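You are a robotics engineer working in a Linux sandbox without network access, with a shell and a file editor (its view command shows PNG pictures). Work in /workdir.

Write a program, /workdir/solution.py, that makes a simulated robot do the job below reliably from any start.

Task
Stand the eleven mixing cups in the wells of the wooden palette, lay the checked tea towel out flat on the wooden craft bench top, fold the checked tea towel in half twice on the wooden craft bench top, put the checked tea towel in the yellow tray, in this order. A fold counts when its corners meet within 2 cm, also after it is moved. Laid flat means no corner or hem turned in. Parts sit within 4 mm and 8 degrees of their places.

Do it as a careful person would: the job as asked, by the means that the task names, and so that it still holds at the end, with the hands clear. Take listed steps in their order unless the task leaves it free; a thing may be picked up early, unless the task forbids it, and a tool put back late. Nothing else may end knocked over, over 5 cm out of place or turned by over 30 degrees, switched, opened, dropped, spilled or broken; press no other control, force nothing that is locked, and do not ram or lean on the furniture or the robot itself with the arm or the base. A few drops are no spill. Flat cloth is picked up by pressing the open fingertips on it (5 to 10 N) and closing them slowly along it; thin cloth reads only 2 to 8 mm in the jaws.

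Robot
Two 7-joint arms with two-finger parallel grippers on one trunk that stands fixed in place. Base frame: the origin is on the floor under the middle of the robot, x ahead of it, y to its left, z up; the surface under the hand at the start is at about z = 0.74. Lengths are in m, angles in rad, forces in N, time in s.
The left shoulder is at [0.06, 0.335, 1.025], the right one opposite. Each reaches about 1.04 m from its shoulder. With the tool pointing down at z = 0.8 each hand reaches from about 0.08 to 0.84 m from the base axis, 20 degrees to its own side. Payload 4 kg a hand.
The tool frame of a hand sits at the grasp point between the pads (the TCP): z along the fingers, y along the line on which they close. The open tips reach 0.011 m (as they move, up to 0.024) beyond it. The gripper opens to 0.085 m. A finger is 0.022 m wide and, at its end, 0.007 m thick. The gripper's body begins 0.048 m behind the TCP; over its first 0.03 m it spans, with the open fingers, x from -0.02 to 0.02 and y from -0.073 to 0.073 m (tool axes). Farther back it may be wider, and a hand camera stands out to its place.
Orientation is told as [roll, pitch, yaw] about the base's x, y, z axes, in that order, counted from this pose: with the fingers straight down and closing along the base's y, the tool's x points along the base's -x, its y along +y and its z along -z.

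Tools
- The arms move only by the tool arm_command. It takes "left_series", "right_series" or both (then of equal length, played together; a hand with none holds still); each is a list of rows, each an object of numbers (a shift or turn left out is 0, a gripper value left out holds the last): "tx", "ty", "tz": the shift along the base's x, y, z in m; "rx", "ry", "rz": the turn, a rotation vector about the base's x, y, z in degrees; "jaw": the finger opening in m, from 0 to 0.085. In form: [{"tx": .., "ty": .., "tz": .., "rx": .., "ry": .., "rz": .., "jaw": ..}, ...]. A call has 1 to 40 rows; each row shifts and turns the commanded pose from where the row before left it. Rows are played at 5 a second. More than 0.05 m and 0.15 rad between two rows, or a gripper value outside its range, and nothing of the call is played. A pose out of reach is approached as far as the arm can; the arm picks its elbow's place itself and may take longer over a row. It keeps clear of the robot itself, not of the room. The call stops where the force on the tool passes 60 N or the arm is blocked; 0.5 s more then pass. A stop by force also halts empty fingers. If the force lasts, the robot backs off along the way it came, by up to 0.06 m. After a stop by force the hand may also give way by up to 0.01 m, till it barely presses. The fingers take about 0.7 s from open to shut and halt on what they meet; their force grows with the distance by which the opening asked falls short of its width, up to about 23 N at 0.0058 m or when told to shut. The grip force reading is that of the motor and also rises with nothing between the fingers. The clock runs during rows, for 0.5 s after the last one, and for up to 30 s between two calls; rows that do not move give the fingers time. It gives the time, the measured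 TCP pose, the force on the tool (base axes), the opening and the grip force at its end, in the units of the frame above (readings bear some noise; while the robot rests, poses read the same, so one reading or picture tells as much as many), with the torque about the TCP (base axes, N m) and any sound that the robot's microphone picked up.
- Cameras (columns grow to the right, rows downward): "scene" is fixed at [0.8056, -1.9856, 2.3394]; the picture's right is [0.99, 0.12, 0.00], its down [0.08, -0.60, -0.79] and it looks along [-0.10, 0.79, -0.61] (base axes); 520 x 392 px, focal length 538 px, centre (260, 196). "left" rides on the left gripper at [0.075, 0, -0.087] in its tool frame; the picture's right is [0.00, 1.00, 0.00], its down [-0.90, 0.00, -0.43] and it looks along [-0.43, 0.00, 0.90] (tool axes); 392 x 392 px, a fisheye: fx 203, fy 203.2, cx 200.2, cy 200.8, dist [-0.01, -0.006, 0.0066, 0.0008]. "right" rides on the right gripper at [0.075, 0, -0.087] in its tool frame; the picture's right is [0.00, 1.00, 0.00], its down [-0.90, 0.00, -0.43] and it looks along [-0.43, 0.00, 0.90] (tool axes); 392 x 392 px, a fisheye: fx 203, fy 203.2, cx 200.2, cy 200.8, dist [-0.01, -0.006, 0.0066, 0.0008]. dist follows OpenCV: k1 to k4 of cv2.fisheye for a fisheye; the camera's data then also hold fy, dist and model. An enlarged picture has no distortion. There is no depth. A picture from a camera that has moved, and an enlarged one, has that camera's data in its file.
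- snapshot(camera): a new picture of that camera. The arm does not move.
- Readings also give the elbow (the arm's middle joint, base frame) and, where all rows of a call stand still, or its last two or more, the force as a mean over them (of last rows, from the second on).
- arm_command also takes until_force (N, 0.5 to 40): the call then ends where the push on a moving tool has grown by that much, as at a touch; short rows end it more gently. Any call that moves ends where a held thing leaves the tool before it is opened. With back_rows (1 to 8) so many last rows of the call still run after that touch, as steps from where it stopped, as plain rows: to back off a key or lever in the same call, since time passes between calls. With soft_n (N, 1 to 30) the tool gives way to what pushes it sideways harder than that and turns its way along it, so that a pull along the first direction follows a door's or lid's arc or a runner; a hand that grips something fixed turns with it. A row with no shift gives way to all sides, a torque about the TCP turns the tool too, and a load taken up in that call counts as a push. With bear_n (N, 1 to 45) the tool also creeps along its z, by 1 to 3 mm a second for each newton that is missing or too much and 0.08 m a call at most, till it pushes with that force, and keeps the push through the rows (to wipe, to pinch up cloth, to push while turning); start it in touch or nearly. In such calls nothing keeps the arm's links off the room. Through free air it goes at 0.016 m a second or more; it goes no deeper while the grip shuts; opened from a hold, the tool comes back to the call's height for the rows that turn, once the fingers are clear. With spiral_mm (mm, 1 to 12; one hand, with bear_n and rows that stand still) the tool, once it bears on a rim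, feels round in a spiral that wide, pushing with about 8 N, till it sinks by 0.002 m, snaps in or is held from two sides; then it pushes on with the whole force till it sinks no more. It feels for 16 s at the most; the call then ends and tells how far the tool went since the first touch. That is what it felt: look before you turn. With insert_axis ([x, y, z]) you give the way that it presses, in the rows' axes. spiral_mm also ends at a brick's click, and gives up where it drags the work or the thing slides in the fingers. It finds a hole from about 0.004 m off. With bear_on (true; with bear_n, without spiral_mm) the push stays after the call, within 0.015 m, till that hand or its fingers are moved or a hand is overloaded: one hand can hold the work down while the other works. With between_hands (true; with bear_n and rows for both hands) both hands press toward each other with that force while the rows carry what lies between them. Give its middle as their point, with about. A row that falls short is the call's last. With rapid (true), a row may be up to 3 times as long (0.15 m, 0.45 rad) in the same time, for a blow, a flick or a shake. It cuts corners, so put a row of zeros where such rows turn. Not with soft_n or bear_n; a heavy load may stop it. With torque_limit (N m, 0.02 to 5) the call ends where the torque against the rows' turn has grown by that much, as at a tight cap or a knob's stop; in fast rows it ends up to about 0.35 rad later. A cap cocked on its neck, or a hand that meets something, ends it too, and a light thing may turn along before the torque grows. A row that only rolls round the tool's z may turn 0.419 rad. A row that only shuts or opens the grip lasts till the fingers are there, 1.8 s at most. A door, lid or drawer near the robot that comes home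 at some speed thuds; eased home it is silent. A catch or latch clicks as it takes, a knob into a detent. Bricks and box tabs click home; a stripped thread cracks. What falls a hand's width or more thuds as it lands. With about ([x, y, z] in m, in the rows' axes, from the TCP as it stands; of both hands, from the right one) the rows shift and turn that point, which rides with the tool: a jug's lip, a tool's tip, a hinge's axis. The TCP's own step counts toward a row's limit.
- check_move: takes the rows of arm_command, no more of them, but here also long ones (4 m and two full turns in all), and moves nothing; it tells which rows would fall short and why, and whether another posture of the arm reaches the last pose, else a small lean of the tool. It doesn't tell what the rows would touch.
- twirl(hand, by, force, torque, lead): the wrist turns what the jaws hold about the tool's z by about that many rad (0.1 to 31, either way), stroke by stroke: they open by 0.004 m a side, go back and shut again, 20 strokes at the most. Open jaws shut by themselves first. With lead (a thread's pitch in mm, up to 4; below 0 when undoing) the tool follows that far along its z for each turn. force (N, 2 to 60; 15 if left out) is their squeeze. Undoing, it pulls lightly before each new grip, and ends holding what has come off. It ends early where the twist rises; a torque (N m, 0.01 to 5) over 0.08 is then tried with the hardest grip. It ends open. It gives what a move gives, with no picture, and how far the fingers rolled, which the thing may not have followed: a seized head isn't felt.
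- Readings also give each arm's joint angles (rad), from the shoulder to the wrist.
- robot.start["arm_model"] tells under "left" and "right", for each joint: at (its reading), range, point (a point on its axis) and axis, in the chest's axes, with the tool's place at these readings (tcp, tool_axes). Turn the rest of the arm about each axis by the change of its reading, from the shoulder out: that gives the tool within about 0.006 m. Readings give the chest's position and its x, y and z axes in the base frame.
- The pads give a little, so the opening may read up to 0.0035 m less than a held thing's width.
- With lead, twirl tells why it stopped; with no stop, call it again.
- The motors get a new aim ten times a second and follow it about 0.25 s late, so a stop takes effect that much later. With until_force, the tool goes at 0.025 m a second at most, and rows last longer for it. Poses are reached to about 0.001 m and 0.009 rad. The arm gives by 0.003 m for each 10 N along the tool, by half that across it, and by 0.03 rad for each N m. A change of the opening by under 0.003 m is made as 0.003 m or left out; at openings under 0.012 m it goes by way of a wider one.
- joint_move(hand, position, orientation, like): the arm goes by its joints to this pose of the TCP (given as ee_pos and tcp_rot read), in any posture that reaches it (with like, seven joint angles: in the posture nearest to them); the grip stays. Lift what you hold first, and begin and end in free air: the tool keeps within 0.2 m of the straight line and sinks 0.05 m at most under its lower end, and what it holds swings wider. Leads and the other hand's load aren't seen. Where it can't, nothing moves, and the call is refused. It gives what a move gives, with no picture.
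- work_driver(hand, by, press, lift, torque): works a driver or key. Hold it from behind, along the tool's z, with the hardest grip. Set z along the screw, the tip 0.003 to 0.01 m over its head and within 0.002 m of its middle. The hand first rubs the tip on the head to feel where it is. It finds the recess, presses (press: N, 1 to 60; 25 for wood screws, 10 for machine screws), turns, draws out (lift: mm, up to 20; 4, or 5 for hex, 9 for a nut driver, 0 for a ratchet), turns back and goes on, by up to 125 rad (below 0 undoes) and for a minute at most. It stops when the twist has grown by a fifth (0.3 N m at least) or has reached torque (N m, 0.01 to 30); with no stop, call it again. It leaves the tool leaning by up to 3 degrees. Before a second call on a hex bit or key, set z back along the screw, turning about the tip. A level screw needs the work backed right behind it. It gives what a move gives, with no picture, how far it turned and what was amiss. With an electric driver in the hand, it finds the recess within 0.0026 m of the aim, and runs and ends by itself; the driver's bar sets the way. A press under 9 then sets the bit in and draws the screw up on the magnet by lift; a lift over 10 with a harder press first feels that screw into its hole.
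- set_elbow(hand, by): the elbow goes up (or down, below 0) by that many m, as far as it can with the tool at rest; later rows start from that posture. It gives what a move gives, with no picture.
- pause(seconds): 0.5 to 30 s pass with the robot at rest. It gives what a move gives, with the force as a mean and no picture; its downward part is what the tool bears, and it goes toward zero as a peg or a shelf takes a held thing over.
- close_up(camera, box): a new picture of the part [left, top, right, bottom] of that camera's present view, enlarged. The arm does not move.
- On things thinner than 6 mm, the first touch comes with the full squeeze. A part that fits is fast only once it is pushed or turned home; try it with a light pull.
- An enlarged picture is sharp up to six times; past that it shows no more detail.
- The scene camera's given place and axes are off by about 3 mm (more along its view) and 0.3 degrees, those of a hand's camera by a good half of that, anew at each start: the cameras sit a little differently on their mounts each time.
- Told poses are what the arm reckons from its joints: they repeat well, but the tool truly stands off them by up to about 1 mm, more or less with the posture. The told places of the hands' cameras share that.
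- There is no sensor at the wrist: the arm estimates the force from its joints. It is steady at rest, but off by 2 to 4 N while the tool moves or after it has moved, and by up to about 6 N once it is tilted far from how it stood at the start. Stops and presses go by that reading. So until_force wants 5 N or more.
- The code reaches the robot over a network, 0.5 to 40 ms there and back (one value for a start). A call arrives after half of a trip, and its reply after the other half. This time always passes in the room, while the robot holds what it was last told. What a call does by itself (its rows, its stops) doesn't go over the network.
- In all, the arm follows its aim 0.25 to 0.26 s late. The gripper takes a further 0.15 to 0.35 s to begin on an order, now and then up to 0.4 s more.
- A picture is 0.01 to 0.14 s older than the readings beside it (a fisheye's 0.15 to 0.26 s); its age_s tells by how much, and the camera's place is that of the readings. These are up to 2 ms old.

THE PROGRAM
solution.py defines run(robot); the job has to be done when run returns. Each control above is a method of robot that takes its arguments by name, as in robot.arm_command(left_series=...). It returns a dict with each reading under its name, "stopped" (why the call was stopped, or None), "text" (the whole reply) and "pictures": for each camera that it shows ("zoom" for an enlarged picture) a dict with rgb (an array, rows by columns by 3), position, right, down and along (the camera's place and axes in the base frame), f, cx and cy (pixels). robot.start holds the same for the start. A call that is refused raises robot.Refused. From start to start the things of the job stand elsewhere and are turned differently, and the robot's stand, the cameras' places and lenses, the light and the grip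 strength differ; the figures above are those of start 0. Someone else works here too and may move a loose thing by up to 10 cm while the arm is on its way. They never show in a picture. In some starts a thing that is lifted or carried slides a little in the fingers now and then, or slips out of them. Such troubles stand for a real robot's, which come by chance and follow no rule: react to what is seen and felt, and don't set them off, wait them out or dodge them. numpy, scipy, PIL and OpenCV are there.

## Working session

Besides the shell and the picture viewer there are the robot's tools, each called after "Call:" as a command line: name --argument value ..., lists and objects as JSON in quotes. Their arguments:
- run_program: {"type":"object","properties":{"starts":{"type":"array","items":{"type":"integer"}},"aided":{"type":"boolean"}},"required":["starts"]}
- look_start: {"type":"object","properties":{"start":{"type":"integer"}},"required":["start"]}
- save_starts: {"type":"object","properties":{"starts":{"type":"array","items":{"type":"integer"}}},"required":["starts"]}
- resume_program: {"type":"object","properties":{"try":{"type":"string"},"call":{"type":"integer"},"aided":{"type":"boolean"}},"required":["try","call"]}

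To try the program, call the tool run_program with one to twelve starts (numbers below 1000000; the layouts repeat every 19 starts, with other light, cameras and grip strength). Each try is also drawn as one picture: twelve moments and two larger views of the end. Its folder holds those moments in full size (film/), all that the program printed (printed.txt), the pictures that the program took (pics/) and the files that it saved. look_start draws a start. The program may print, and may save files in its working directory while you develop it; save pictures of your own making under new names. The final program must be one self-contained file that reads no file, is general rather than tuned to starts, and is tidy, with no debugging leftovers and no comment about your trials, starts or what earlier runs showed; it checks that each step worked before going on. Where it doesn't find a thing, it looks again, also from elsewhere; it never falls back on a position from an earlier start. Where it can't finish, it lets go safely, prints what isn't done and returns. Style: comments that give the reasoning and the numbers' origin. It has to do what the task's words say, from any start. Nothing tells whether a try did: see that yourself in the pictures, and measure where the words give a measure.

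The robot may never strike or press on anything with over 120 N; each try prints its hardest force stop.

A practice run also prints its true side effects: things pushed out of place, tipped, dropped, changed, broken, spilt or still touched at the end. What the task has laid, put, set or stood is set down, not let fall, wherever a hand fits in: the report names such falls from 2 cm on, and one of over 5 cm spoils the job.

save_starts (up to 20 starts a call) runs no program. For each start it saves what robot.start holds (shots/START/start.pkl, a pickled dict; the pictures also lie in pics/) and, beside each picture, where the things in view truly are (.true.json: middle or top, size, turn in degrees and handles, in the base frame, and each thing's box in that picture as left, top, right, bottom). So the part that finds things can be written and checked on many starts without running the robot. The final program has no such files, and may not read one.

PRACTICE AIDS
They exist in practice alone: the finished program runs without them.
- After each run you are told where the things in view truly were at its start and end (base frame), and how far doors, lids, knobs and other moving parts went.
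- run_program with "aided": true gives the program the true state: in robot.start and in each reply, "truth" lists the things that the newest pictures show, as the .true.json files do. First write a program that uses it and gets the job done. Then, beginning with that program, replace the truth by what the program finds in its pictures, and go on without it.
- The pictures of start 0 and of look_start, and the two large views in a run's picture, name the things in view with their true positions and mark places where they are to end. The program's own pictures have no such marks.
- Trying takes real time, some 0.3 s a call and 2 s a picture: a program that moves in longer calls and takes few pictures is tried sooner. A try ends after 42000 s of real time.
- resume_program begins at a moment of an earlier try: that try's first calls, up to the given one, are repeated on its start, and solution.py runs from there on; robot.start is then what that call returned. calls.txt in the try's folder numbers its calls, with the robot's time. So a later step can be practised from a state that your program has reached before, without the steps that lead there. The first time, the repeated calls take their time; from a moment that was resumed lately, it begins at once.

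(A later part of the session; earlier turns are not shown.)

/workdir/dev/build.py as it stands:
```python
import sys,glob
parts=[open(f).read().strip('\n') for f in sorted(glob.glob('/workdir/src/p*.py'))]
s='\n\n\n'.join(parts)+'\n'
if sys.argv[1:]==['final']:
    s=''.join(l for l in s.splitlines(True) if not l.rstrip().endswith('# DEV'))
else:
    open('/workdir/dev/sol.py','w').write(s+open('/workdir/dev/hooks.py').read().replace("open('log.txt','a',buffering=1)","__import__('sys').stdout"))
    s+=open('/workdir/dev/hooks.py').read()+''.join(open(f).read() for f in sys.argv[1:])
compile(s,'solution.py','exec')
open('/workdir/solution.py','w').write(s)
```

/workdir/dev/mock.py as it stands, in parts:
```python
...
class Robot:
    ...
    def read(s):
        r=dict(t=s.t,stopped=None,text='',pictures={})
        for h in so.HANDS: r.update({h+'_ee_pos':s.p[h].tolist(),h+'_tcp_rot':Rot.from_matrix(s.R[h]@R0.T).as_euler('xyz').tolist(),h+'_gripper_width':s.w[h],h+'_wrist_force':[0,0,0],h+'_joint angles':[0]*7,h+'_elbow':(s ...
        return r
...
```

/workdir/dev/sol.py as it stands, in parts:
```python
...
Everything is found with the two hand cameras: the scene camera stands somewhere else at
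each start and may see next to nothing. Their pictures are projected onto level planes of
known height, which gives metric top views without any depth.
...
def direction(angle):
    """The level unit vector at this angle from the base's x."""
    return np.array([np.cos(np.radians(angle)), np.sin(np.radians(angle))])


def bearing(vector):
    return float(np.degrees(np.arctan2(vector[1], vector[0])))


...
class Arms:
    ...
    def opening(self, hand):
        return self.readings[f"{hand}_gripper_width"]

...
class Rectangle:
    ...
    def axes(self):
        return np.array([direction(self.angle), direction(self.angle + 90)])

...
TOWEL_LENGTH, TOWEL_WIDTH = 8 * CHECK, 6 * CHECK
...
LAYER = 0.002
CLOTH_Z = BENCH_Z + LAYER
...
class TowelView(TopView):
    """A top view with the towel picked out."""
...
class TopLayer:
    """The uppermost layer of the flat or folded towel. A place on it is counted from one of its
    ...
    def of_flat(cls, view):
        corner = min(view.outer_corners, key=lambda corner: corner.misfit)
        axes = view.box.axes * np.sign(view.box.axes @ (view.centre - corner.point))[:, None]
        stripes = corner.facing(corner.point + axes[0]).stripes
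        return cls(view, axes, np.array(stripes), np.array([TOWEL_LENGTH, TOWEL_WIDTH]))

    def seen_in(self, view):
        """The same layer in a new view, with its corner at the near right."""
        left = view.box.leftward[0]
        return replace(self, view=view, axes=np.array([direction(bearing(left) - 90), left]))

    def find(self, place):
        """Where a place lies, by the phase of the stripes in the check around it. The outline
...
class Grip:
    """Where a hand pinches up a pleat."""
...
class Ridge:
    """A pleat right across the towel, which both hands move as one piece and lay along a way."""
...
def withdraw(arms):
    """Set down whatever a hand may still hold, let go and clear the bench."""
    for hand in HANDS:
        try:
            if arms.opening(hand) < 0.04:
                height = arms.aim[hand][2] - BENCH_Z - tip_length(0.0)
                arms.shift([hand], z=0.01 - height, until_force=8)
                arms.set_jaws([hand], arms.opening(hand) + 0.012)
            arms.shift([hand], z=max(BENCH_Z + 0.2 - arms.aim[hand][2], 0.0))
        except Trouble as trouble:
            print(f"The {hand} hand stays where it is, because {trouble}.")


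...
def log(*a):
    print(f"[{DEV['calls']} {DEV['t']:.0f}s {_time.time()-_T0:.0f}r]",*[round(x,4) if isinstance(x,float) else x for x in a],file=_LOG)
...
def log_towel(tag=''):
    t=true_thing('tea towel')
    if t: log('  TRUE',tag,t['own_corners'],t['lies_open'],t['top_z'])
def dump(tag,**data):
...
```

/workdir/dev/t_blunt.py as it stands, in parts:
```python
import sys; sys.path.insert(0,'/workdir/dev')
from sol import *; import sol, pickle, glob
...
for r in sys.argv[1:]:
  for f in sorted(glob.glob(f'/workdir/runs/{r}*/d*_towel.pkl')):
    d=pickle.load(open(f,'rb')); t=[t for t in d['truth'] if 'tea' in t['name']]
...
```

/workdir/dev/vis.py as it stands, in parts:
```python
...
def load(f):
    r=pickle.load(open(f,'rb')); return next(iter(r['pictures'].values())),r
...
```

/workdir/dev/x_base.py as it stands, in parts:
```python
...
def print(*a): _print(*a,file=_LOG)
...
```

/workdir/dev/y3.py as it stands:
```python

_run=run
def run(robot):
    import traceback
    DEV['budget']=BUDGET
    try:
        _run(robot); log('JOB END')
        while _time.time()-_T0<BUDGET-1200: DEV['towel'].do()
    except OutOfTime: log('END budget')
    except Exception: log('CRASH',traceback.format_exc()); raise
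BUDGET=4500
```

```bash
cd /workdir && grep -v "TRUE\|tips\|look \|yellow tray\|follow" /tmp/mock_start609/log.txt | cut -c1-150 | head -50
```

```text
[3 8s 1r] cast right [0.0095 0.0104]
[6 15s 2r] cast left [0.0092 0.01  ]
[10 17s 2r] green board Rectangle(centre=array([ 0.5581, -0.4307]), angle=-0.2879180908203125, size=(0.34654086303710935, 0.26918252563476563))
[13 19s 3r] green board Rectangle(centre=array([ 0.5604, -0.43  ]), angle=0.0, size=(0.3465, 0.2685))
[43 41s 12r] == unravel 0
[48 51s 12r] pinched [('left', array([ 0.5572, -0.1897]), 0.003, array([0, 0, 0]), 0.7765148731346168)]
[49 52s 12r]   lifted [0.003]
[62 71s 16r] pinched [('right', array([ 0.5898, -0.1784]), 0.003, array([0, 0, 0]), 0.7694367514640186)]
[63 72s 16r]   lifted [0.003]
[65 78s 16r]   stretched 0.488 [0 0 0] [0 0 0]
[76 86s 20r] == by hem 0.21 1 [(0.04, 0.052), (0.04, 0.052)]
[79 94s 20r] pinched [('left', array([ 0.6781, -0.0163]), 0.003, array([0, 0, 0]), 0.7666415568635496), ('right', array([ 0.5181, -0.1505]), 0.003, ar
[80 95s 20r]   lifted [0.003, 0.003]
[91 108s 24r] sides 0.9983 [0.2904 0.2934 0.3861 0.3864] [0.36, 0.06, 0.05, 0.36]
[92 108s 24r] == smooth 5.5 [0.06 0.  ]
[96 113s 24r] slid [array([0, 0, 0]), array([0, 0, 0])]
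[104 116s 29r] sides 0.9985 [0.2904 0.2934 0.3862 0.3865] [0.36, 0.06, 0.04, 0.36]
[105 116s 29r] == smooth 5.5 [0.06 0.  ]
[109 122s 29r] slid [array([0, 0, 0]), array([0, 0, 0])]
[117 125s 34r] sides 0.9984 [0.2904 0.2933 0.3862 0.3863] [0.36, 0.05, 0.05, 0.36]
[118 125s 34r] == by hem 0.219 1 [(0.04, 0.052), (0.04, 0.052)]
[121 132s 34r] pinched [('left', array([0.7071, 0.0717]), 0.003, array([0, 0, 0]), 0.7666415568635496), ('right', array([ 0.7064, -0.1513]), 0.003, ar
[122 133s 34r]   lifted [0.003, 0.003]
[124 136s 34r] == edge
[136 151s 39r] sides 1.0072 [0.2937 0.2939 0.3913 0.3914] [0.05, 0.06, 0.05, 0.05]
[136 151s 39r] FLAT
[136 151s 39r] sides 1.0072 [0.2937 0.2939 0.3913 0.3914] [0.05, 0.06, 0.05, 0.05]
[136 151s 40r] == fold 1 -88 [-0.  0.]
[137 151s 40r]   ridge [('left', array([ 0.6497, -0.0363]), -178, 0), ('right', array([ 0.4369, -0.0436]), 2, 0)]
[140 159s 40r] pinched [('left', array([ 0.6497, -0.0363]), 0.003, array([0, 0, 0]), 0.7666415568635496), ('right', array([ 0.4369, -0.0436]), 0.003, 
[141 160s 40r]   lifted [0.003, 0.003]
[155 176s 47r] RESULT [195. 195.] share 0.499 body [-0. -1.] box [ 0. -0.]
[155 176s 47r] == fold 2 [[-67.0, 14.0], [62.0, 14.0]]
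[156 176s 47r]   ridge [('left', array([ 0.5294, -0.0235]), 2, 0), ('right', array([ 0.3998, -0.0278]), 182, -10)]
[159 185s 47r] pinched [('left', array([ 0.5294, -0.0235]), 0.003, array([0, 0, 0]), 0.7593332857821918), ('right', array([ 0.3998, -0.0278]), 0.003, 
[160 186s 47r]   lifted [0.003, 0.003]
[176 202s 56r]   layers [[2.0, 2.0], [-13.0, -13.0], [-13.0, -13.0]]
[176 202s 56r] RESULT est 21.2
[176 202s 56r] RESULT [147. 195. 245.] share 0.243 body [-2. -3.] box [-2. -3.]
[176 202s 56r]   layers [[2.0, 2.0], [-13.0, -13.0], [-13.0, -13.0]]
[176 202s 56r] TROUBLE the corners of the folded towel do not meet
[187 209s 62r] == unravel 0
[187 209s 62r]   VARIANT tipw 0.055
[192 219s 63r] pinched [('left', array([ 0.524 , -0.0244]), 0.003, array([0, 0, 0]), 0.7689367514640186)]
[193 220s 63r]   lifted [0.003]
[206 237s 67r] pinched [('right', array([ 0.5352, -0.1095]), 0.003, array([0, 0, 0]), 0.7684367514640186)]
[207 238s 67r]   lifted [0.003]
[209 245s 67r]   stretched 0.488 [0 0 0] [0 0 0]
[222 256s 73r] == unravel 0
[222 256s 73r]   VARIANT tipw 0.055
```

```bash
cd /workdir && cat > dev/t_class.py <<'E'
import sys; sys.path.insert(0,'/workdir/dev')
from sol import *; import sol, pickle, glob, re
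from numpy import array
sol.log=lambda *a:None
CL=[(1,1),(-1,1),(-1,-1),(1,-1)]
for d in sorted(glob.glob('/workdir/runs/02[67]_*')):
    L=open(d+'/log.txt').read().splitlines(); F=sorted(glob.glob(d+'/d*_towel.pkl')); n=0
    for i,l in enumerate(L):
        n+='] look ' in l
        if '== fold 1' in l and 'ridge' in L[i+1] and n<len(F):
            G=eval(L[i+1].split('ridge')[1]); R=Ridge([Grip(g[0],g[1],None,None,0.04) for g in G],direction(0))
            a=pickle.load(open(F[n-1],'rb')); sheet=TopLayer.of_flat(TowelView(a['pictures'],a['low'],a['high'],a['edge_x']))
            ends=np.array([sheet.find((TOWEL_LENGTH/2,x)) for x in(0.04,TOWEL_WIDTH-0.04)])
            old=np.array([min((g[1] for g in G),key=lambda p:np.linalg.norm(p-e)) for e in ends])
            senses=[np.sign(direction(bearing(axis)+R.turn).sum()) for axis in sheet.axes]
            b=pickle.load(open(F[n],'rb')); C=np.array([t for t in b['truth'] if 'tea' in t['name']][0]['own_corners'])
            k=max(np.argsort(C[:,1])[:2],key=lambda k:C[k,2])
            strip=replace(sheet,stripes=sheet.stripes*senses,size=sheet.size/(2,1)).seen_in(TowelView(b['pictures'],b['low'],b['high'],b['edge_x'],CLOTH_Z+LAYER))
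            e2=np.array([strip.find((x,TOWEL_WIDTH/2)) for x in(0.03,0.16)]); r2=next((x for x in L[i+2:i+22] if 'ridge' in x),None)
            o2=np.array(sorted((g[1] for g in eval(r2.split('ridge')[1])),key=lambda p:p[0])) if r2 else e2
            print(d[-3:],CL.index(tuple(strip.stripes)),k,((ends-old)@sheet.axes.T*1000).round(1).tolist(),((e2-o2)*1000).round(1).tolist())
E
python3 dev/t_class.py
```

```text
(no output)
```

```bash
cd /workdir && grep -A4 "== fold 1" runs/027_start633/log.txt | cut -c1-200; sed -i "s/L=open(d+'\/log.txt').read().splitlines()/L=[l for l in open(d+'\/log.txt').read().splitlines() if ' middle ' not in l]/" dev/t_class.py && python3 dev/t_class.py
```

```text
[194 254s 2716r] == fold 1 -89.0122
[194 254s 2716r]   middle [-0.0025 -0.0022] 0.0451
[194 254s 2716r]   middle [-0.003   0.0008] 0.0415
[195 254s 2720r]   ridge [('left', array([0.6472, 0.0458]), -179, 0), ('right', array([0.4317, 0.0429]), 1, 0)]
[198 270s 2824r] pinched [('left', array([0.6472, 0.0458]), 0.0024, array([-0.2, -2.2,  8.8]), 0.7658), ('right', array([0.4317, 0.0429]), 0.002, array([ 0.1, -2.4,  9.4]), 0.7653)]
570 3 3 [[0.2, -0.2], [-1.1, -0.7]] [[0.1, 0.0], [0.6, -0.3]]
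574 1 1 [[0.9, 0.3], [0.4, 0.6]] [[0.7, -0.3], [2.2, -0.5]]
578 3 3 [[0.3, -0.3], [-1.5, -1.2]] [[-0.1, 0.3], [0.9, -0.3]]
609 3 3 [[-0.4, 0.6], [-0.1, -0.3]] [[0.2, -0.7], [2.7, -2.3]]
612 1 1 [[-0.3, -0.1], [1.1, -0.1]] [[0.9, -0.1], [3.0, 0.8]]
614 3 3 [[-0.2, -0.2], [-1.1, -0.3]] [[0.2, -0.4], [0.1, -4.4]]
617 1 1 [[0.3, -0.3], [-0.5, -0.0]] [[0.8, 0.2], [3.4, -0.1]]
619 3 3 [[-1.0, 1.3], [0.6, -0.1]] [[0.4, -1.0], [3.2, -2.9]]
624 0 0 [[0.1, -0.5], [-0.1, -0.2]] [[0.0, 0.5], [2.1, 5.1]]
626 3 3 [[0.5, -0.5], [0.2, -0.4]] [[-0.2, -0.4], [0.7, -1.6]]
633 3 3 [[0.4, 0.3], [0.3, -0.4]] [[0.5, -0.5], [3.1, -1.4]]
```

```bash
cd /workdir && python3 - <<'E'
import sys; sys.path.insert(0,'/workdir/dev'); from ed import sub
sub('p9','if arms.opening(hand) < 0.04:','if arms.opening(hand) > 0.0005 and arms.readings[f"{hand}_gripper_force"] > 5:')
sub('dev/y3.py','BUDGET-1200','BUDGET-1800','BUDGET=4500','BUDGET=7000')
E
python3 dev/build.py dev/y3.py
```

```text
(no output)
```

Call:
run_program --starts '[646,648,649,653,654,656,657,658,659,661,662,663]' --aided true

```text
start 646: the program ran to its end; ended at 914 s after 597 calls; force stops 0; side effects: towel tray was pushed out of place; picture: runs/036_start646/film.png
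truly, at the start (base frame, m): mixing cup middle [0.408, -0.211, 0.764], turned -147.0 degrees; mixing cup middle [0.354, -0.295, 0.756], turned 93.0 degrees; mixing cup middle [0.403, -0.363, 0.764], turned 1.0 degrees; mixing cup middle [0.418, -0.429, 0.764], turned -90.0 degrees; mixing cup middle [0.587, -0.161, 0.756], turned -178.0 degrees; mixing cup middle [0.474, -0.33, 0.764], turned -90.0 degrees; mixing cup middle [0.478, -0.422, 0.764], turned 21.0 degrees; mixing cup middle [0.483, -0.229, 0.764], turned 86.0 degrees; mixing cup middle [0.53, -0.297, 0.764], turned -90.0 degrees; mixing cup middle [0.53, -0.363, 0.764], turned -90.0 degrees; mixing cup middle [0.53, -0.429, 0.764], turned -90.0 degrees; checked tea towel middle [0.595, -0.036, 0.759], its own corners [[0.561, -0.076, 0.741], [0.527, 0.037, 0.741], [0.594, 0.078, 0.742], [0.683, -0.137, 0.741]], 30% lying open; wooden craft bench top top [0.745, -0.005, 0.74], turned -90.0 degrees; towel tray top [0.608, 0.261, 0.744], turned -85.0 degrees; cup board middle [0.56, -0.33, 0.748], turned -90.0 degrees; wooden palette middle [0.65, -0.33, 0.758], turned -90.0 degrees
truly, at the end (base frame, m): mixing cup middle [0.602, -0.41, 0.769], turned -145.0 degrees; mixing cup middle [0.603, -0.253, 0.769], turned 180.0 degrees; mixing cup middle [0.601, -0.357, 0.769], turned 1.0 degrees; mixing cup middle [0.65, -0.279, 0.769], turned -90.0 degrees; mixing cup middle [0.603, -0.305, 0.769], turned 34.0 degrees; mixing cup middle [0.65, -0.383, 0.769], turned -45.0 degrees; mixing cup middle [0.698, -0.252, 0.769], turned 22.0 degrees; mixing cup middle [0.698, -0.305, 0.769], turned 71.0 degrees; mixing cup middle [0.65, -0.33, 0.769], turned -90.0 degrees; mixing cup middle [0.698, -0.357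, 0.769], turned -90.0 degrees; mixing cup middle [0.698, -0.408, 0.769], turned -90.0 degrees; checked tea towel middle [0.614, 0.041, 0.744], its own corners [[0.728, 0.24, 0.741], [0.727, -0.149, 0.752], [0.478, -0.153, 0.742], [0.483, 0.229, 0.741]], 86% lying open; wooden craft bench top top [0.745, -0.005, 0.74], turned -90.0 degrees; towel tray top [0.608, 0.426, 0.744], turned -90.0 degrees; yellow tray middle [0.608, 0.426, 0.752], turned -90.0 degrees
Trying again, because the hand holds no cup.
Trying again, because the right hand holds no cloth.
Trying again, because the right hand holds no cloth.

start 648: the program ran to its end; ended at 938 s after 619 calls; force stops 0; side effects: towel tray was pushed out of place; picture: runs/036_start648/film.png
truly, at the start (base frame, m): mixing cup middle [0.368, -0.381, 0.764], turned -90.0 degrees; mixing cup middle [0.368, -0.447, 0.764], turned -90.0 degrees; mixing cup middle [0.336, -0.522, 0.764], turned 130.0 degrees; mixing cup middle [0.368, -0.579, 0.764], turned -90.0 degrees; mixing cup middle [0.424, -0.414, 0.764], turned -90.0 degrees; mixing cup middle [0.424, -0.48, 0.764], turned -90.0 degrees; mixing cup middle [0.424, -0.546, 0.764], turned -90.0 degrees; mixing cup middle [0.427, -0.349, 0.764], turned -12.0 degrees; mixing cup middle [0.48, -0.447, 0.764], turned -90.0 degrees; mixing cup middle [0.48, -0.513, 0.764], turned -90.0 degrees; mixing cup middle [0.474, -0.596, 0.764], turned -4.0 degrees; checked tea towel middle [0.599, -0.192, 0.761], its own corners [[0.572, -0.221, 0.741], [0.534, -0.131, 0.776], [0.591, -0.073, 0.741], [0.679, -0.295, 0.741]], 28% lying open; wooden craft bench top top [0.695, -0.155, 0.74], turned -90.0 degrees; towel tray top [0.519,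 0.185, 0.744], turned -82.0 degrees; yellow tray middle [0.519, 0.185, 0.752], turned -82.0 degrees; cup board middle [0.51, -0.48, 0.748], turned -90.0 degrees
truly, at the end (base frame, m): mixing cup middle [0.553, -0.559, 0.769], turned -90.0 degrees; mixing cup middle [0.552, -0.507, 0.769], turned -90.0 degrees; mixing cup middle [0.556, -0.4, 0.773], turned 128.0 degrees; mixing cup middle [0.552, -0.455, 0.769], turned -31.0 degrees; mixing cup middle [0.6, -0.429, 0.769], turned -91.0 degrees; mixing cup middle [0.6, -0.481, 0.769], turned -90.0 degrees; mixing cup middle [0.6, -0.533, 0.769], turned -90.0 degrees; mixing cup middle [0.648, -0.403, 0.769], turned -12.0 degrees; mixing cup middle [0.649, -0.559, 0.769], turned -90.0 degrees; mixing cup middle [0.648, -0.507, 0.769], turned -90.0 degrees; mixing cup middle [0.648, -0.455, 0.769], turned -3.0 degrees; checked tea towel middle [0.44, -0.093, 0.747], its own corners [[0.342, -0.277, 0.748], [0.342, 0.1, 0.741], [0.426, 0.069, 0.755], [0.617, -0.253, 0.741]], 66% lying open; wooden craft bench top top [0.695, -0.155, 0.74], turned -90.0 degrees; towel tray top [0.519, 0.276, 0.744], turned -90.0 degrees; yellow tray middle [0.519, 0.276, 0.752], turned -90.0 degrees
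Trying again, because a cup did not go into its well.
Trying again, because the corners of the folded towel do not meet.
Trying again, because the right hand holds no cloth.

start 649: the program ran to its end; ended at 879 s after 597 calls; force stops 0; side effects: towel tray was pushed out of place; picture: runs/036_start649/film.png
truly, at the start (base frame, m): mixing cup middle [0.558, -0.28, 0.758], turned 146.0 degrees; mixing cup middle [0.418, -0.397, 0.764], turned -90.0 degrees; mixing cup middle [0.418, -0.463, 0.764], turned -90.0 degrees; mixing cup middle [0.396, -0.524, 0.764], turned -11.0 degrees; mixing cup middle [0.482, -0.3, 0.764], turned -10.0 degrees; mixing cup middle [0.474, -0.43, 0.764], turned -90.0 degrees; mixing cup middle [0.474, -0.496, 0.764], turned -90.0 degrees; mixing cup middle [0.47, -0.55, 0.764], turned 97.0 degrees; mixing cup middle [0.53, -0.397, 0.764], turned -90.0 degrees; mixing cup middle [0.53, -0.463, 0.764], turned -90.0 degrees; mixing cup middle [0.53, -0.529, 0.764], turned -90.0 degrees; checked tea towel middle [0.65, -0.147, 0.76], its own corners [[0.618, -0.178, 0.741], [0.562, -0.067, 0.756], [0.619, -0.065, 0.742], [0.757, -0.226, 0.741]], 31% lying open; wooden craft bench top top [0.745, -0.105, 0.74], turned -90.0 degrees; towel tray top [0.588, 0.241, 0.744], turned -85.0 degrees; cup board middle [0.56, -0.43, 0.748], turned -90.0 degrees; wooden palette middle [0.65, -0.43, 0.758], turned -90.0 degrees
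truly, at the end (base frame, m): mixing cup middle [0.603, -0.352, 0.769], turned 142.0 degrees; mixing cup middle [0.604, -0.507, 0.769], turned -90.0 degrees; mixing cup middle [0.602, -0.456, 0.769], turned -90.0 degrees; mixing cup middle [0.603, -0.403, 0.769], turned -10.0 degrees; mixing cup middle [0.699, -0.351, 0.769], turned -9.0 degrees; mixing cup middle [0.651, -0.429, 0.769], turned -90.0 degrees; mixing cup middle [0.651, -0.482, 0.769], turned -44.0 degrees; mixing cup middle [0.65, -0.378, 0.769], turned 97.0 degrees; mixing cup middle [0.7, -0.403, 0.769], turned -90.0 degrees; mixing cup middle [0.699, -0.507, 0.769], turned -90.0 degrees; mixing cup middle [0.698, -0.455, 0.769], turned -90.0 degrees; checked tea towel middle [0.64, -0.093, 0.746], its own corners [[0.737, 0.129, 0.761], [0.452, -0.12, 0.754], [0.547, -0.166, 0.741], [0.577, -0.09, 0.747]], 54% lying open; wooden craft bench top top [0.745, -0.105, 0.74], turned -90.0 degrees; towel tray top [0.591, 0.327, 0.744], turned -90.0 degrees; yellow tray middle [0.591, 0.327, 0.752], turned -90.0 degrees
Trying again, because the corners of the folded towel do not meet.

start 653: the program ran to its end; ended at 1061 s after 681 calls; force stops 0; side effects: towel tray was pushed out of place; picture: runs/036_start653/film.png
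truly, at the start (base frame, m): mixing cup middle [0.345, -0.265, 0.756], turned -15.0 degrees; mixing cup middle [0.306, -0.384, 0.756], turned -84.0 degrees; mixing cup middle [0.302, -0.48, 0.756], turned 67.0 degrees; mixing cup middle [0.345, -0.532, 0.764], turned -67.0 degrees; mixing cup middle [0.447, -0.341, 0.764], turned -95.0 degrees; mixing cup middle [0.402, -0.417, 0.764], turned 132.0 degrees; mixing cup middle [0.424, -0.496, 0.764], turned -90.0 degrees; mixing cup middle [0.473, -0.281, 0.758], turned -147.0 degrees; mixing cup middle [0.48, -0.397, 0.764], turned -90.0 degrees; mixing cup middle [0.48, -0.463, 0.764], turned -90.0 degrees; mixing cup middle [0.48, -0.529, 0.764], turned -90.0 degrees; checked tea towel middle [0.537, -0.111, 0.758], its own corners [[0.526, -0.122, 0.741], [0.477, -0.033, 0.741], [0.52, -0.011, 0.749], [0.627, -0.194, 0.741]], 30% lying open; wooden craft bench top top [0.695, -0.105, 0.74], turned -90.0 degrees; towel tray top [0.548, 0.223, 0.744], turned -116.0 degrees; wooden palette middle [0.6, -0.43, 0.758], turned -90.0 degrees; cup board middle [0.51, -0.43, 0.748], turned -90.0 degrees
truly, at the end (base frame, m): mixing cup middle [0.552, -0.454, 0.769], turned 102.0 degrees; mixing cup middle [0.552, -0.404, 0.769], turned 72.0 degrees; mixing cup middle [0.552, -0.353, 0.769], turned 101.0 degrees; mixing cup middle [0.601, -0.378, 0.769], turned -67.0 degrees; mixing cup middle [0.648, -0.351, 0.769], turned -95.0 degrees; mixing cup middle [0.602, -0.429, 0.769], turned 133.0 degrees; mixing cup middle [0.601, -0.482, 0.769], turned -90.0 degrees; mixing cup middle [0.553, -0.507, 0.769], turned 55.0 degrees; mixing cup middle [0.648, -0.455, 0.769], turned -90.0 degrees; mixing cup middle [0.649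, -0.403, 0.769], turned -90.0 degrees; mixing cup middle [0.649, -0.507, 0.769], turned -90.0 degrees; checked tea towel middle [0.468, -0.108, 0.749], its own corners [[0.416, -0.207, 0.741], [0.366, -0.171, 0.743], [0.372, -0.174, 0.741], [0.459, -0.136, 0.741]], 28% lying open; wooden craft bench top top [0.695, -0.105, 0.74], turned -90.0 degrees; towel tray top [0.549, 0.329, 0.744], turned -90.0 degrees; yellow tray middle [0.549, 0.329, 0.752], turned -90.0 degrees
Trying again, because the corners of the folded towel do not meet.
Trying again, because the corners of the folded towel do not meet.

start 654: the program ran to its end; ended at 912 s after 629 calls; force stops 0; side effects: towel tray was pushed out of place; picture: runs/036_start654/film.png
truly, at the start (base frame, m): mixing cup middle [0.413, -0.396, 0.764], turned -87.0 degrees; mixing cup middle [0.418, -0.447, 0.764], turned -90.0 degrees; mixing cup middle [0.418, -0.513, 0.764], turned -90.0 degrees; mixing cup middle [0.418, -0.579, 0.764], turned -90.0 degrees; mixing cup middle [0.474, -0.414, 0.764], turned -90.0 degrees; mixing cup middle [0.474, -0.48, 0.764], turned -90.0 degrees; mixing cup middle [0.474, -0.546, 0.764], turned -90.0 degrees; mixing cup middle [0.539, -0.359, 0.764], turned 171.0 degrees; mixing cup middle [0.534, -0.467, 0.764], turned -54.0 degrees; mixing cup middle [0.469, -0.598, 0.764], turned -20.0 degrees; mixing cup middle [0.53, -0.579, 0.764], turned -90.0 degrees; checked tea towel middle [0.652, -0.197, 0.759], its own corners [[0.615, -0.238, 0.741], [0.587, -0.115, 0.741], [0.631, -0.101, 0.741], [0.739, -0.264, 0.741]], 32% lying open; wooden craft bench top top [0.745, -0.155, 0.74], turned -90.0 degrees; towel tray top [0.614, 0.079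, 0.744], turned -119.0 degrees; yellow tray middle [0.614, 0.079, 0.752], turned -119.0 degrees; cup board middle [0.56, -0.48, 0.748], turned -90.0 degrees
truly, at the end (base frame, m): mixing cup middle [0.603, -0.401, 0.769], turned -87.0 degrees; mixing cup middle [0.603, -0.557, 0.769], turned -44.0 degrees; mixing cup middle [0.602, -0.454, 0.769], turned -90.0 degrees; mixing cup middle [0.602, -0.506, 0.769], turned -90.0 degrees; mixing cup middle [0.698, -0.401, 0.769], turned -90.0 degrees; mixing cup middle [0.651, -0.532, 0.769], turned -90.0 degrees; mixing cup middle [0.651, -0.48, 0.769], turned -44.0 degrees; mixing cup middle [0.698, -0.557, 0.769], turned 171.0 degrees; mixing cup middle [0.699, -0.505, 0.769], turned -54.0 degrees; mixing cup middle [0.651, -0.428, 0.769], turned -20.0 degrees; mixing cup middle [0.699, -0.454, 0.769], turned -90.0 degrees; checked tea towel middle [0.651, -0.017, 0.754], its own corners [[0.618, -0.089, 0.761], [0.593, -0.123, 0.769], [0.598, -0.044, 0.779], [0.594, -0.049, 0.777]], 22% lying open; wooden craft bench top top [0.745, -0.155, 0.74], turned -90.0 degrees; towel tray top [0.614, 0.278, 0.744], turned -90.0 degrees; yellow tray middle [0.614, 0.278, 0.752], turned -90.0 degrees
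Trying again, because the corners of the folded towel do not meet.
Trying again, because the left hand holds no cloth.
Trying again, because the corners of the folded towel do not meet.

start 656: the program ran to its end; ended at 1023 s after 720 calls; force stops 0; side effects: towel tray was pushed out of place; picture: runs/036_start656/film.png
truly, at the start (base frame, m): mixing cup middle [0.418, -0.381, 0.764], turned -90.0 degrees; mixing cup middle [0.418, -0.447, 0.764], turned -90.0 degrees; mixing cup middle [0.418, -0.513, 0.764], turned -90.0 degrees; mixing cup middle [0.418, -0.579, 0.764], turned -90.0 degrees; mixing cup middle [0.478, -0.315, 0.756], turned -177.0 degrees; mixing cup middle [0.474, -0.48, 0.764], turned -90.0 degrees; mixing cup middle [0.474, -0.546, 0.764], turned -90.0 degrees; mixing cup middle [0.53, -0.381, 0.764], turned -90.0 degrees; mixing cup middle [0.53, -0.447, 0.764], turned -90.0 degrees; mixing cup middle [0.478, -0.423, 0.764], turned 105.0 degrees; mixing cup middle [0.53, -0.579, 0.764], turned -90.0 degrees; checked tea towel middle [0.652, -0.183, 0.757], its own corners [[0.614, -0.223, 0.741], [0.572, -0.1, 0.753], [0.622, -0.093, 0.741], [0.783, -0.215, 0.741]], 32% lying open; wooden craft bench top top [0.745, -0.155, 0.74], turned -90.0 degrees; towel tray top [0.548, 0.173, 0.744], turned -84.0 degrees; yellow tray middle [0.548, 0.173, 0.752], turned -84.0 degrees; cup board middle [0.56, -0.48, 0.748], turned -90.0 degrees
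truly, at the end (base frame, m): mixing cup middle [0.602, -0.557, 0.769], turned -90.0 degrees; mixing cup middle [0.602, -0.505, 0.769], turned -90.0 degrees; mixing cup middle [0.649, -0.427, 0.769], turned -90.0 degrees; mixing cup middle [0.602, -0.453, 0.769], turned -90.0 degrees; mixing cup middle [0.603, -0.401, 0.769], turned 50.0 degrees; mixing cup middle [0.65, -0.48, 0.769], turned -90.0 degrees; mixing cup middle [0.65, -0.531, 0.769], turned -90.0 degrees; mixing cup middle [0.698, -0.506, 0.769], turned -90.0 degrees; mixing cup middle [0.698, -0.557, 0.769], turned -90.0 degrees; mixing cup middle [0.698, -0.402, 0.769], turned 74.0 degrees; mixing cup middle [0.699, -0.454, 0.769], turned -90.0 degrees; checked tea towel middle [0.544, 0.28, 0.749], its own corners [[0.457, 0.209, 0.759], [0.458, 0.198, 0.749], [0.457, 0.197, 0.747], [0.449, 0.219, 0.745]], 25% lying open; wooden craft bench top top [0.745, -0.155, 0.74], turned -90.0 degrees; towel tray top [0.551, 0.278, 0.744], turned -90.0 degrees; cup board middle [0.56, -0.48, 0.748], turned -90.0 degrees; yellow tray middle [0.551, 0.278, 0.752], turned -90.0 degrees
Trying again, because the corners of the folded towel do not meet.
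Trying again, because the corners of the folded towel do not meet.
Trying again, because the corners of the folded towel do not meet.

start 657: the program ran to its end; ended at 984 s after 691 calls; force stops 0; side effects: towel tray was pushed out of place; picture: runs/036_start657/film.png
truly, at the start (base frame, m): mixing cup middle [0.368, -0.381, 0.764], turned -90.0 degrees; mixing cup middle [0.304, -0.443, 0.756], turned -91.0 degrees; mixing cup middle [0.372, -0.501, 0.764], turned 5.0 degrees; mixing cup middle [0.368, -0.579, 0.764], turned -90.0 degrees; mixing cup middle [0.424, -0.414, 0.764], turned -90.0 degrees; mixing cup middle [0.424, -0.48, 0.764], turned -90.0 degrees; mixing cup middle [0.424, -0.546, 0.764], turned -90.0 degrees; mixing cup middle [0.421, -0.363, 0.764], turned -1.0 degrees; mixing cup middle [0.48, -0.447, 0.764], turned -90.0 degrees; mixing cup middle [0.48, -0.513, 0.764], turned -90.0 degrees; mixing cup middle [0.48, -0.579, 0.764], turned -90.0 degrees; checked tea towel middle [0.561, -0.141, 0.757], its own corners [[0.527, -0.194, 0.745], [0.498, -0.046, 0.741], [0.529, -0.031, 0.758], [0.681, -0.23, 0.741]], 31% lying open; wooden craft bench top top [0.695, -0.155, 0.74], turned -90.0 degrees; towel tray top [0.507, 0.115, 0.744], turned -62.0 degrees; cup board middle [0.51, -0.48, 0.748], turned -90.0 degrees; yellow tray middle [0.507, 0.115, 0.752], turned -62.0 degrees
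truly, at the end (base frame, m): mixing cup middle [0.553, -0.454, 0.769], turned -90.0 degrees; mixing cup middle [0.552, -0.402, 0.769], turned 80.0 degrees; mixing cup middle [0.551, -0.558, 0.769], turned 4.0 degrees; mixing cup middle [0.552, -0.507, 0.769], turned -90.0 degrees; mixing cup middle [0.6, -0.532, 0.769], turned -45.0 degrees; mixing cup middle [0.601, -0.48, 0.769], turned -90.0 degrees; mixing cup middle [0.648, -0.402, 0.769], turned -90.0 degrees; mixing cup middle [0.601, -0.428, 0.769], turned -1.0 degrees; mixing cup middle [0.649, -0.558, 0.769], turned -90.0 degrees; mixing cup middle [0.648, -0.454, 0.769], turned -90.0 degrees; mixing cup middle [0.649, -0.506, 0.769], turned -90.0 degrees; checked tea towel middle [0.449, -0.128, 0.745], its own corners [[0.366, -0.227, 0.741], [0.357, -0.196, 0.744], [0.351, -0.182, 0.741], [0.359, -0.192, 0.741]], 29% lying open; wooden craft bench top top [0.695, -0.155, 0.74], turned -90.0 degrees; towel tray top [0.504, 0.276, 0.744], turned -90.0 degrees; yellow tray middle [0.504, 0.276, 0.752], turned -90.0 degrees
Done: stand the cups in the wells.
Done: lay the towel out flat.
Done: fold the towel twice.
Done: put the towel in the tray.
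Trying again, because the corners of the folded towel do not meet.

start 658: the program ran to its end; ended at 932 s after 659 calls; force stops 0; side effects: towel tray was pushed out of place; picture: runs/036_start658/film.png
truly, at the start (base frame, m): mixing cup middle [0.349, -0.29, 0.764], turned -65.0 degrees; mixing cup middle [0.35, -0.347, 0.764], turned -13.0 degrees; mixing cup middle [0.32, -0.41, 0.758], turned -118.0 degrees; mixing cup middle [0.363, -0.491, 0.764], turned -48.0 degrees; mixing cup middle [0.424, -0.314, 0.764], turned -90.0 degrees; mixing cup middle [0.424, -0.38, 0.764], turned -90.0 degrees; mixing cup middle [0.424, -0.446, 0.764], turned -90.0 degrees; mixing cup middle [0.523, -0.212, 0.756], turned 7.0 degrees; mixing cup middle [0.48, -0.347, 0.764], turned -90.0 degrees; mixing cup middle [0.48, -0.413, 0.764], turned -90.0 degrees; mixing cup middle [0.48, -0.479, 0.764], turned -90.0 degrees; checked tea towel middle [0.582, -0.093, 0.757], its own corners [[0.558, -0.131, 0.741], [0.527, 0.016, 0.747], [0.579, 0.001, 0.753], [0.689, -0.182, 0.741]], 28% lying open; wooden craft bench top top [0.695, -0.055, 0.74], turned -90.0 degrees; towel tray top [0.529, 0.285, 0.744], turned -61.0 degrees; cup board middle [0.51, -0.38, 0.748], turned -90.0 degrees; wooden palette middle [0.6, -0.38, 0.758], turned -90.0 degrees
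truly, at the end (base frame, m): mixing cup middle [0.553, -0.458, 0.769], turned -68.0 degrees; mixing cup middle [0.6, -0.328, 0.769], turned 16.0 degrees; mixing cup middle [0.553, -0.354, 0.769], turned 149.0 degrees; mixing cup middle [0.601, -0.381, 0.769], turned -48.0 degrees; mixing cup middle [0.648, -0.354, 0.769], turned -90.0 degrees; mixing cup middle [0.601, -0.432, 0.769], turned -90.0 degrees; mixing cup middle [0.648, -0.303, 0.769], turned -90.0 degrees; mixing cup middle [0.552, -0.407, 0.769], turned -108.0 degrees; mixing cup middle [0.648, -0.458, 0.769], turned -90.0 degrees; mixing cup middle [0.552, -0.303, 0.769], turned -98.0 degrees; mixing cup middle [0.649, -0.406, 0.769], turned -90.0 degrees; checked tea towel middle [0.644, 0.095, 0.755], its own corners [[0.514, 0.088, 0.766], [0.49, 0.055, 0.747], [0.687, 0.094, 0.78], [0.643, 0.101, 0.769]], 30% lying open; wooden craft bench top top [0.695, -0.055, 0.74], turned -90.0 degrees; towel tray top [0.527, 0.378, 0.744], turned -90.0 degrees; yellow tray middle [0.527, 0.378, 0.752], turned -90.0 degrees
Trying again, because the corners of the folded towel do not meet.
Trying again, because the corners of the folded towel do not meet.

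start 659: the program ran to its end; ended at 865 s after 558 calls; force stops 0; side effects: towel tray was pushed out of place; picture: runs/036_start659/film.png
truly, at the start (base frame, m): mixing cup middle [0.249, -0.314, 0.764], turned -139.0 degrees; mixing cup middle [0.268, -0.397, 0.764], turned -90.0 degrees; mixing cup middle [0.268, -0.463, 0.764], turned -90.0 degrees; mixing cup middle [0.268, -0.529, 0.764], turned -90.0 degrees; mixing cup middle [0.323, -0.343, 0.764], turned 157.0 degrees; mixing cup middle [0.324, -0.43, 0.764], turned -90.0 degrees; mixing cup middle [0.324, -0.496, 0.764], turned -90.0 degrees; mixing cup middle [0.432, -0.26, 0.756], turned -3.0 degrees; mixing cup middle [0.38, -0.397, 0.764], turned -90.0 degrees; mixing cup middle [0.379, -0.476, 0.764], turned 79.0 degrees; mixing cup middle [0.38, -0.529, 0.764], turned -90.0 degrees; checked tea towel middle [0.49, -0.087, 0.756], its own corners [[0.463, -0.129, 0.741], [0.426, -0.006, 0.741], [0.456, 0.018, 0.75], [0.61, -0.179, 0.741]], 30% lying open; wooden craft bench top top [0.595, -0.105, 0.74], turned -90.0 degrees; towel tray top [0.453, 0.175, 0.744], turned -99.0 degrees; yellow tray middle [0.453, 0.175, 0.752], turned -99.0 degrees; cup board middle [0.41, -0.43, 0.748], turned -90.0 degrees
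truly, at the end (base frame, m): mixing cup middle [0.451, -0.402, 0.769], turned -143.0 degrees; mixing cup middle [0.5, -0.377, 0.769], turned -90.0 degrees; mixing cup middle [0.452, -0.454, 0.769], turned -90.0 degrees; mixing cup middle [0.452, -0.507, 0.769], turned -90.0 degrees; mixing cup middle [0.501, -0.429, 0.769], turned 156.0 degrees; mixing cup middle [0.5, -0.481, 0.769], turned -90.0 degrees; mixing cup middle [0.549, -0.352, 0.769], turned -90.0 degrees; mixing cup middle [0.452, -0.352, 0.769], turned 179.0 degrees; mixing cup middle [0.549, -0.507, 0.769], turned -89.0 degrees; mixing cup middle [0.548, -0.404, 0.769], turned 78.0 degrees; mixing cup middle [0.549, -0.455, 0.769], turned -43.0 degrees; checked tea towel middle [0.664, -0.015, 0.749], its own corners [[0.505, 0.04, 0.741], [0.713, -0.239, 0.751], [0.61, -0.044, 0.741], [0.704, 0.212, 0.741]], 40% lying open; wooden craft bench top top [0.595, -0.105, 0.74], turned -90.0 degrees; towel tray top [0.452, 0.329, 0.744], turned -90.0 degrees; yellow tray middle [0.452, 0.329, 0.752], turned -90.0 degrees
Trying again, because the corners of the folded towel do not meet.

start 661: the program ran to its end; ended at 982 s after 696 calls; force stops 0; side effects: towel tray was pushed out of place; picture: runs/036_start661/film.png
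truly, at the start (base frame, m): mixing cup middle [0.586, -0.313, 0.756], turned 180.0 degrees; mixing cup middle [0.418, -0.447, 0.764], turned -90.0 degrees; mixing cup middle [0.418, -0.513, 0.764], turned -90.0 degrees; mixing cup middle [0.418, -0.579, 0.764], turned -90.0 degrees; mixing cup middle [0.494, -0.37, 0.764], turned -14.0 degrees; mixing cup middle [0.474, -0.48, 0.764], turned -90.0 degrees; mixing cup middle [0.474, -0.546, 0.764], turned -90.0 degrees; mixing cup middle [0.472, -0.61, 0.764], turned -158.0 degrees; mixing cup middle [0.53, -0.447, 0.764], turned -90.0 degrees; mixing cup middle [0.53, -0.513, 0.764], turned -90.0 degrees; mixing cup middle [0.53, -0.579, 0.764], turned -90.0 degrees; checked tea towel middle [0.652, -0.144, 0.758], its own corners [[0.628, -0.175, 0.741], [0.595, -0.044, 0.741], [0.657, -0.084, 0.742], [0.755, -0.223, 0.741]], 31% lying open; wooden craft bench top top [0.745, -0.155, 0.74], turned -90.0 degrees; towel tray top [0.582, 0.157, 0.744], turned -86.0 degrees; yellow tray middle [0.582, 0.157, 0.752], turned -86.0 degrees; cup board middle [0.56, -0.48, 0.748], turned -90.0 degrees
truly, at the end (base frame, m): mixing cup middle [0.603, -0.453, 0.769], turned 109.0 degrees; mixing cup middle [0.603, -0.557, 0.769], turned -90.0 degrees; mixing cup middle [0.651, -0.427, 0.769], turned -90.0 degrees; mixing cup middle [0.603, -0.505, 0.769], turned -90.0 degrees; mixing cup middle [0.699, -0.401, 0.769], turned -8.0 degrees; mixing cup middle [0.651, -0.531, 0.769], turned -90.0 degrees; mixing cup middle [0.65, -0.479, 0.769], turned -90.0 degrees; mixing cup middle [0.603, -0.401, 0.769], turned -158.0 degrees; mixing cup middle [0.697, -0.557, 0.769], turned -90.0 degrees; mixing cup middle [0.699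, -0.505, 0.769], turned -90.0 degrees; mixing cup middle [0.698, -0.453, 0.769], turned -90.0 degrees; checked tea towel middle [0.662, -0.106, 0.745], its own corners [[0.723, 0.141, 0.754], [0.539, -0.164, 0.741], [0.726, -0.344, 0.741], [0.55, -0.037, 0.773]], 52% lying open; wooden craft bench top top [0.745, -0.155, 0.74], turned -90.0 degrees; towel tray top [0.582, 0.28, 0.744], turned -90.0 degrees; yellow tray middle [0.582, 0.28, 0.752], turned -90.0 degrees
Trying again, because the right hand holds no cloth.
Trying again, because the corners of the folded towel do not meet.

start 662: the program ran to its end; ended at 959 s after 669 calls; force stops 0; side effects: towel tray was pushed out of place; picture: runs/036_start662/film.png
truly, at the start (base frame, m): mixing cup middle [0.206, -0.328, 0.756], turned -88.0 degrees; mixing cup middle [0.268, -0.397, 0.764], turned -90.0 degrees; mixing cup middle [0.247, -0.505, 0.764], turned -130.0 degrees; mixing cup middle [0.384, -0.521, 0.764], turned 14.0 degrees; mixing cup middle [0.316, -0.333, 0.764], turned 92.0 degrees; mixing cup middle [0.324, -0.43, 0.764], turned -90.0 degrees; mixing cup middle [0.324, -0.496, 0.764], turned -90.0 degrees; mixing cup middle [0.38, -0.331, 0.764], turned -90.0 degrees; mixing cup middle [0.38, -0.397, 0.764], turned -90.0 degrees; mixing cup middle [0.38, -0.463, 0.764], turned -90.0 degrees; mixing cup middle [0.322, -0.547, 0.764], turned 3.0 degrees; checked tea towel middle [0.484, -0.094, 0.758], its own corners [[0.461, -0.132, 0.741], [0.429, 0.01, 0.741], [0.45, 0.005, 0.747], [0.591, -0.184, 0.741]], 31% lying open; wooden craft bench top top [0.595, -0.105, 0.74], turned -90.0 degrees; towel tray top [0.371, 0.213, 0.744], turned -83.0 degrees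; wooden palette middle [0.5, -0.43, 0.758], turned -90.0 degrees; cup board middle [0.41, -0.43, 0.748], turned -90.0 degrees
truly, at the end (base frame, m): mixing cup middle [0.453, -0.351, 0.769], turned 34.0 degrees; mixing cup middle [0.453, -0.456, 0.769], turned -90.0 degrees; mixing cup middle [0.452, -0.403, 0.769], turned -133.0 degrees; mixing cup middle [0.548, -0.508, 0.769], turned 14.0 degrees; mixing cup middle [0.452, -0.508, 0.769], turned 92.0 degrees; mixing cup middle [0.499, -0.43, 0.769], turned -90.0 degrees; mixing cup middle [0.5, -0.482, 0.769], turned -40.0 degrees; mixing cup middle [0.549, -0.456, 0.769], turned -90.0 degrees; mixing cup middle [0.548, -0.352, 0.769], turned -90.0 degrees; mixing cup middle [0.548, -0.404, 0.769], turned -90.0 degrees; mixing cup middle [0.501, -0.378, 0.769], turned 3.0 degrees; checked tea towel middle [0.45, -0.102, 0.745], its own corners [[0.367, -0.186, 0.741], [0.358, -0.172, 0.742], [0.349, -0.159, 0.741], [0.357, -0.167, 0.741]], 27% lying open; wooden craft bench top top [0.595, -0.105, 0.74], turned -90.0 degrees; towel tray top [0.372, 0.328, 0.744], turned -90.0 degrees; yellow tray middle [0.372, 0.328, 0.752], turned -90.0 degrees
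Trying again, because the corners of the folded towel do not meet.
Trying again, because stopped in row 2 (left hand): the held thing left the tool; the commanded pose is now the measured one.
Trying again, because the corners of the folded towel do not meet.

start 663: the program ran to its end; ended at 1006 s after 725 calls; force stops 0; side effects: towel tray was pushed out of place; picture: runs/036_start663/film.png
truly, at the start (base frame, m): mixing cup middle [0.305, -0.213, 0.756], turned -174.0 degrees; mixing cup middle [0.366, -0.448, 0.764], turned 179.0 degrees; mixing cup middle [0.318, -0.413, 0.764], turned -90.0 degrees; mixing cup middle [0.306, -0.469, 0.764], turned 138.0 degrees; mixing cup middle [0.374, -0.314, 0.764], turned -90.0 degrees; mixing cup middle [0.374, -0.38, 0.764], turned -90.0 degrees; mixing cup middle [0.377, -0.498, 0.764], turned 10.0 degrees; mixing cup middle [0.435, -0.251, 0.764], turned 22.0 degrees; mixing cup middle [0.43, -0.347, 0.764], turned -90.0 degrees; mixing cup middle [0.43, -0.413, 0.764], turned -90.0 degrees; mixing cup middle [0.43, -0.479, 0.764], turned -90.0 degrees; checked tea towel middle [0.531, -0.104, 0.755], its own corners [[0.502, -0.133, 0.741], [0.483, 0.001, 0.744], [0.55, -0.014, 0.741], [0.609, -0.189, 0.741]], 35% lying open; wooden craft bench top top [0.645, -0.055, 0.74], turned -90.0 degrees; towel tray top [0.481, 0.239, 0.744], turned -60.0 degrees; wooden palette middle [0.55, -0.38, 0.758], turned -90.0 degrees; cup board middle [0.46, -0.38, 0.748], turned -90.0 degrees
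truly, at the end (base frame, m): mixing cup middle [0.502, -0.302, 0.769], turned -1.0 degrees; mixing cup middle [0.502, -0.458, 0.769], turned 180.0 degrees; mixing cup middle [0.501, -0.406, 0.769], turned -119.0 degrees; mixing cup middle [0.501, -0.355, 0.769], turned 139.0 degrees; mixing cup middle [0.549, -0.328, 0.769], turned -90.0 degrees; mixing cup middle [0.55, -0.381, 0.769], turned -90.0 degrees; mixing cup middle [0.55, -0.433, 0.769], turned 39.0 degrees; mixing cup middle [0.598, -0.459, 0.769], turned 23.0 degrees; mixing cup middle [0.598, -0.303, 0.769], turned -90.0 degrees; mixing cup middle [0.597, -0.354, 0.769], turned -90.0 degrees; mixing cup middle [0.598, -0.406, 0.769], turned -90.0 degrees; checked tea towel middle [0.6, -0.024, 0.744], its own corners [[0.525, -0.251, 0.741], [0.58, -0.013, 0.742], [0.705, 0.192, 0.741], [0.389, -0.004, 0.741]], 72% lying open; wooden craft bench top top [0.645, -0.055, 0.74], turned -90.0 degrees; towel tray top [0.481, 0.377, 0.744], turned -90.0 degrees; yellow tray middle [0.481, 0.377, 0.752], turned -90.0 degrees
Trying again, because the right hand holds no cloth.
Trying again, because stopped in row 12 (right hand): the held thing left the tool; the commanded pose is now the measured one.
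Done: stand the cups in the wells.
Done: lay the towel out flat.
Done: fold the towel twice.
Done: put the towel in the tray.
Trying again, because the corners of the folded towel do not meet.
```

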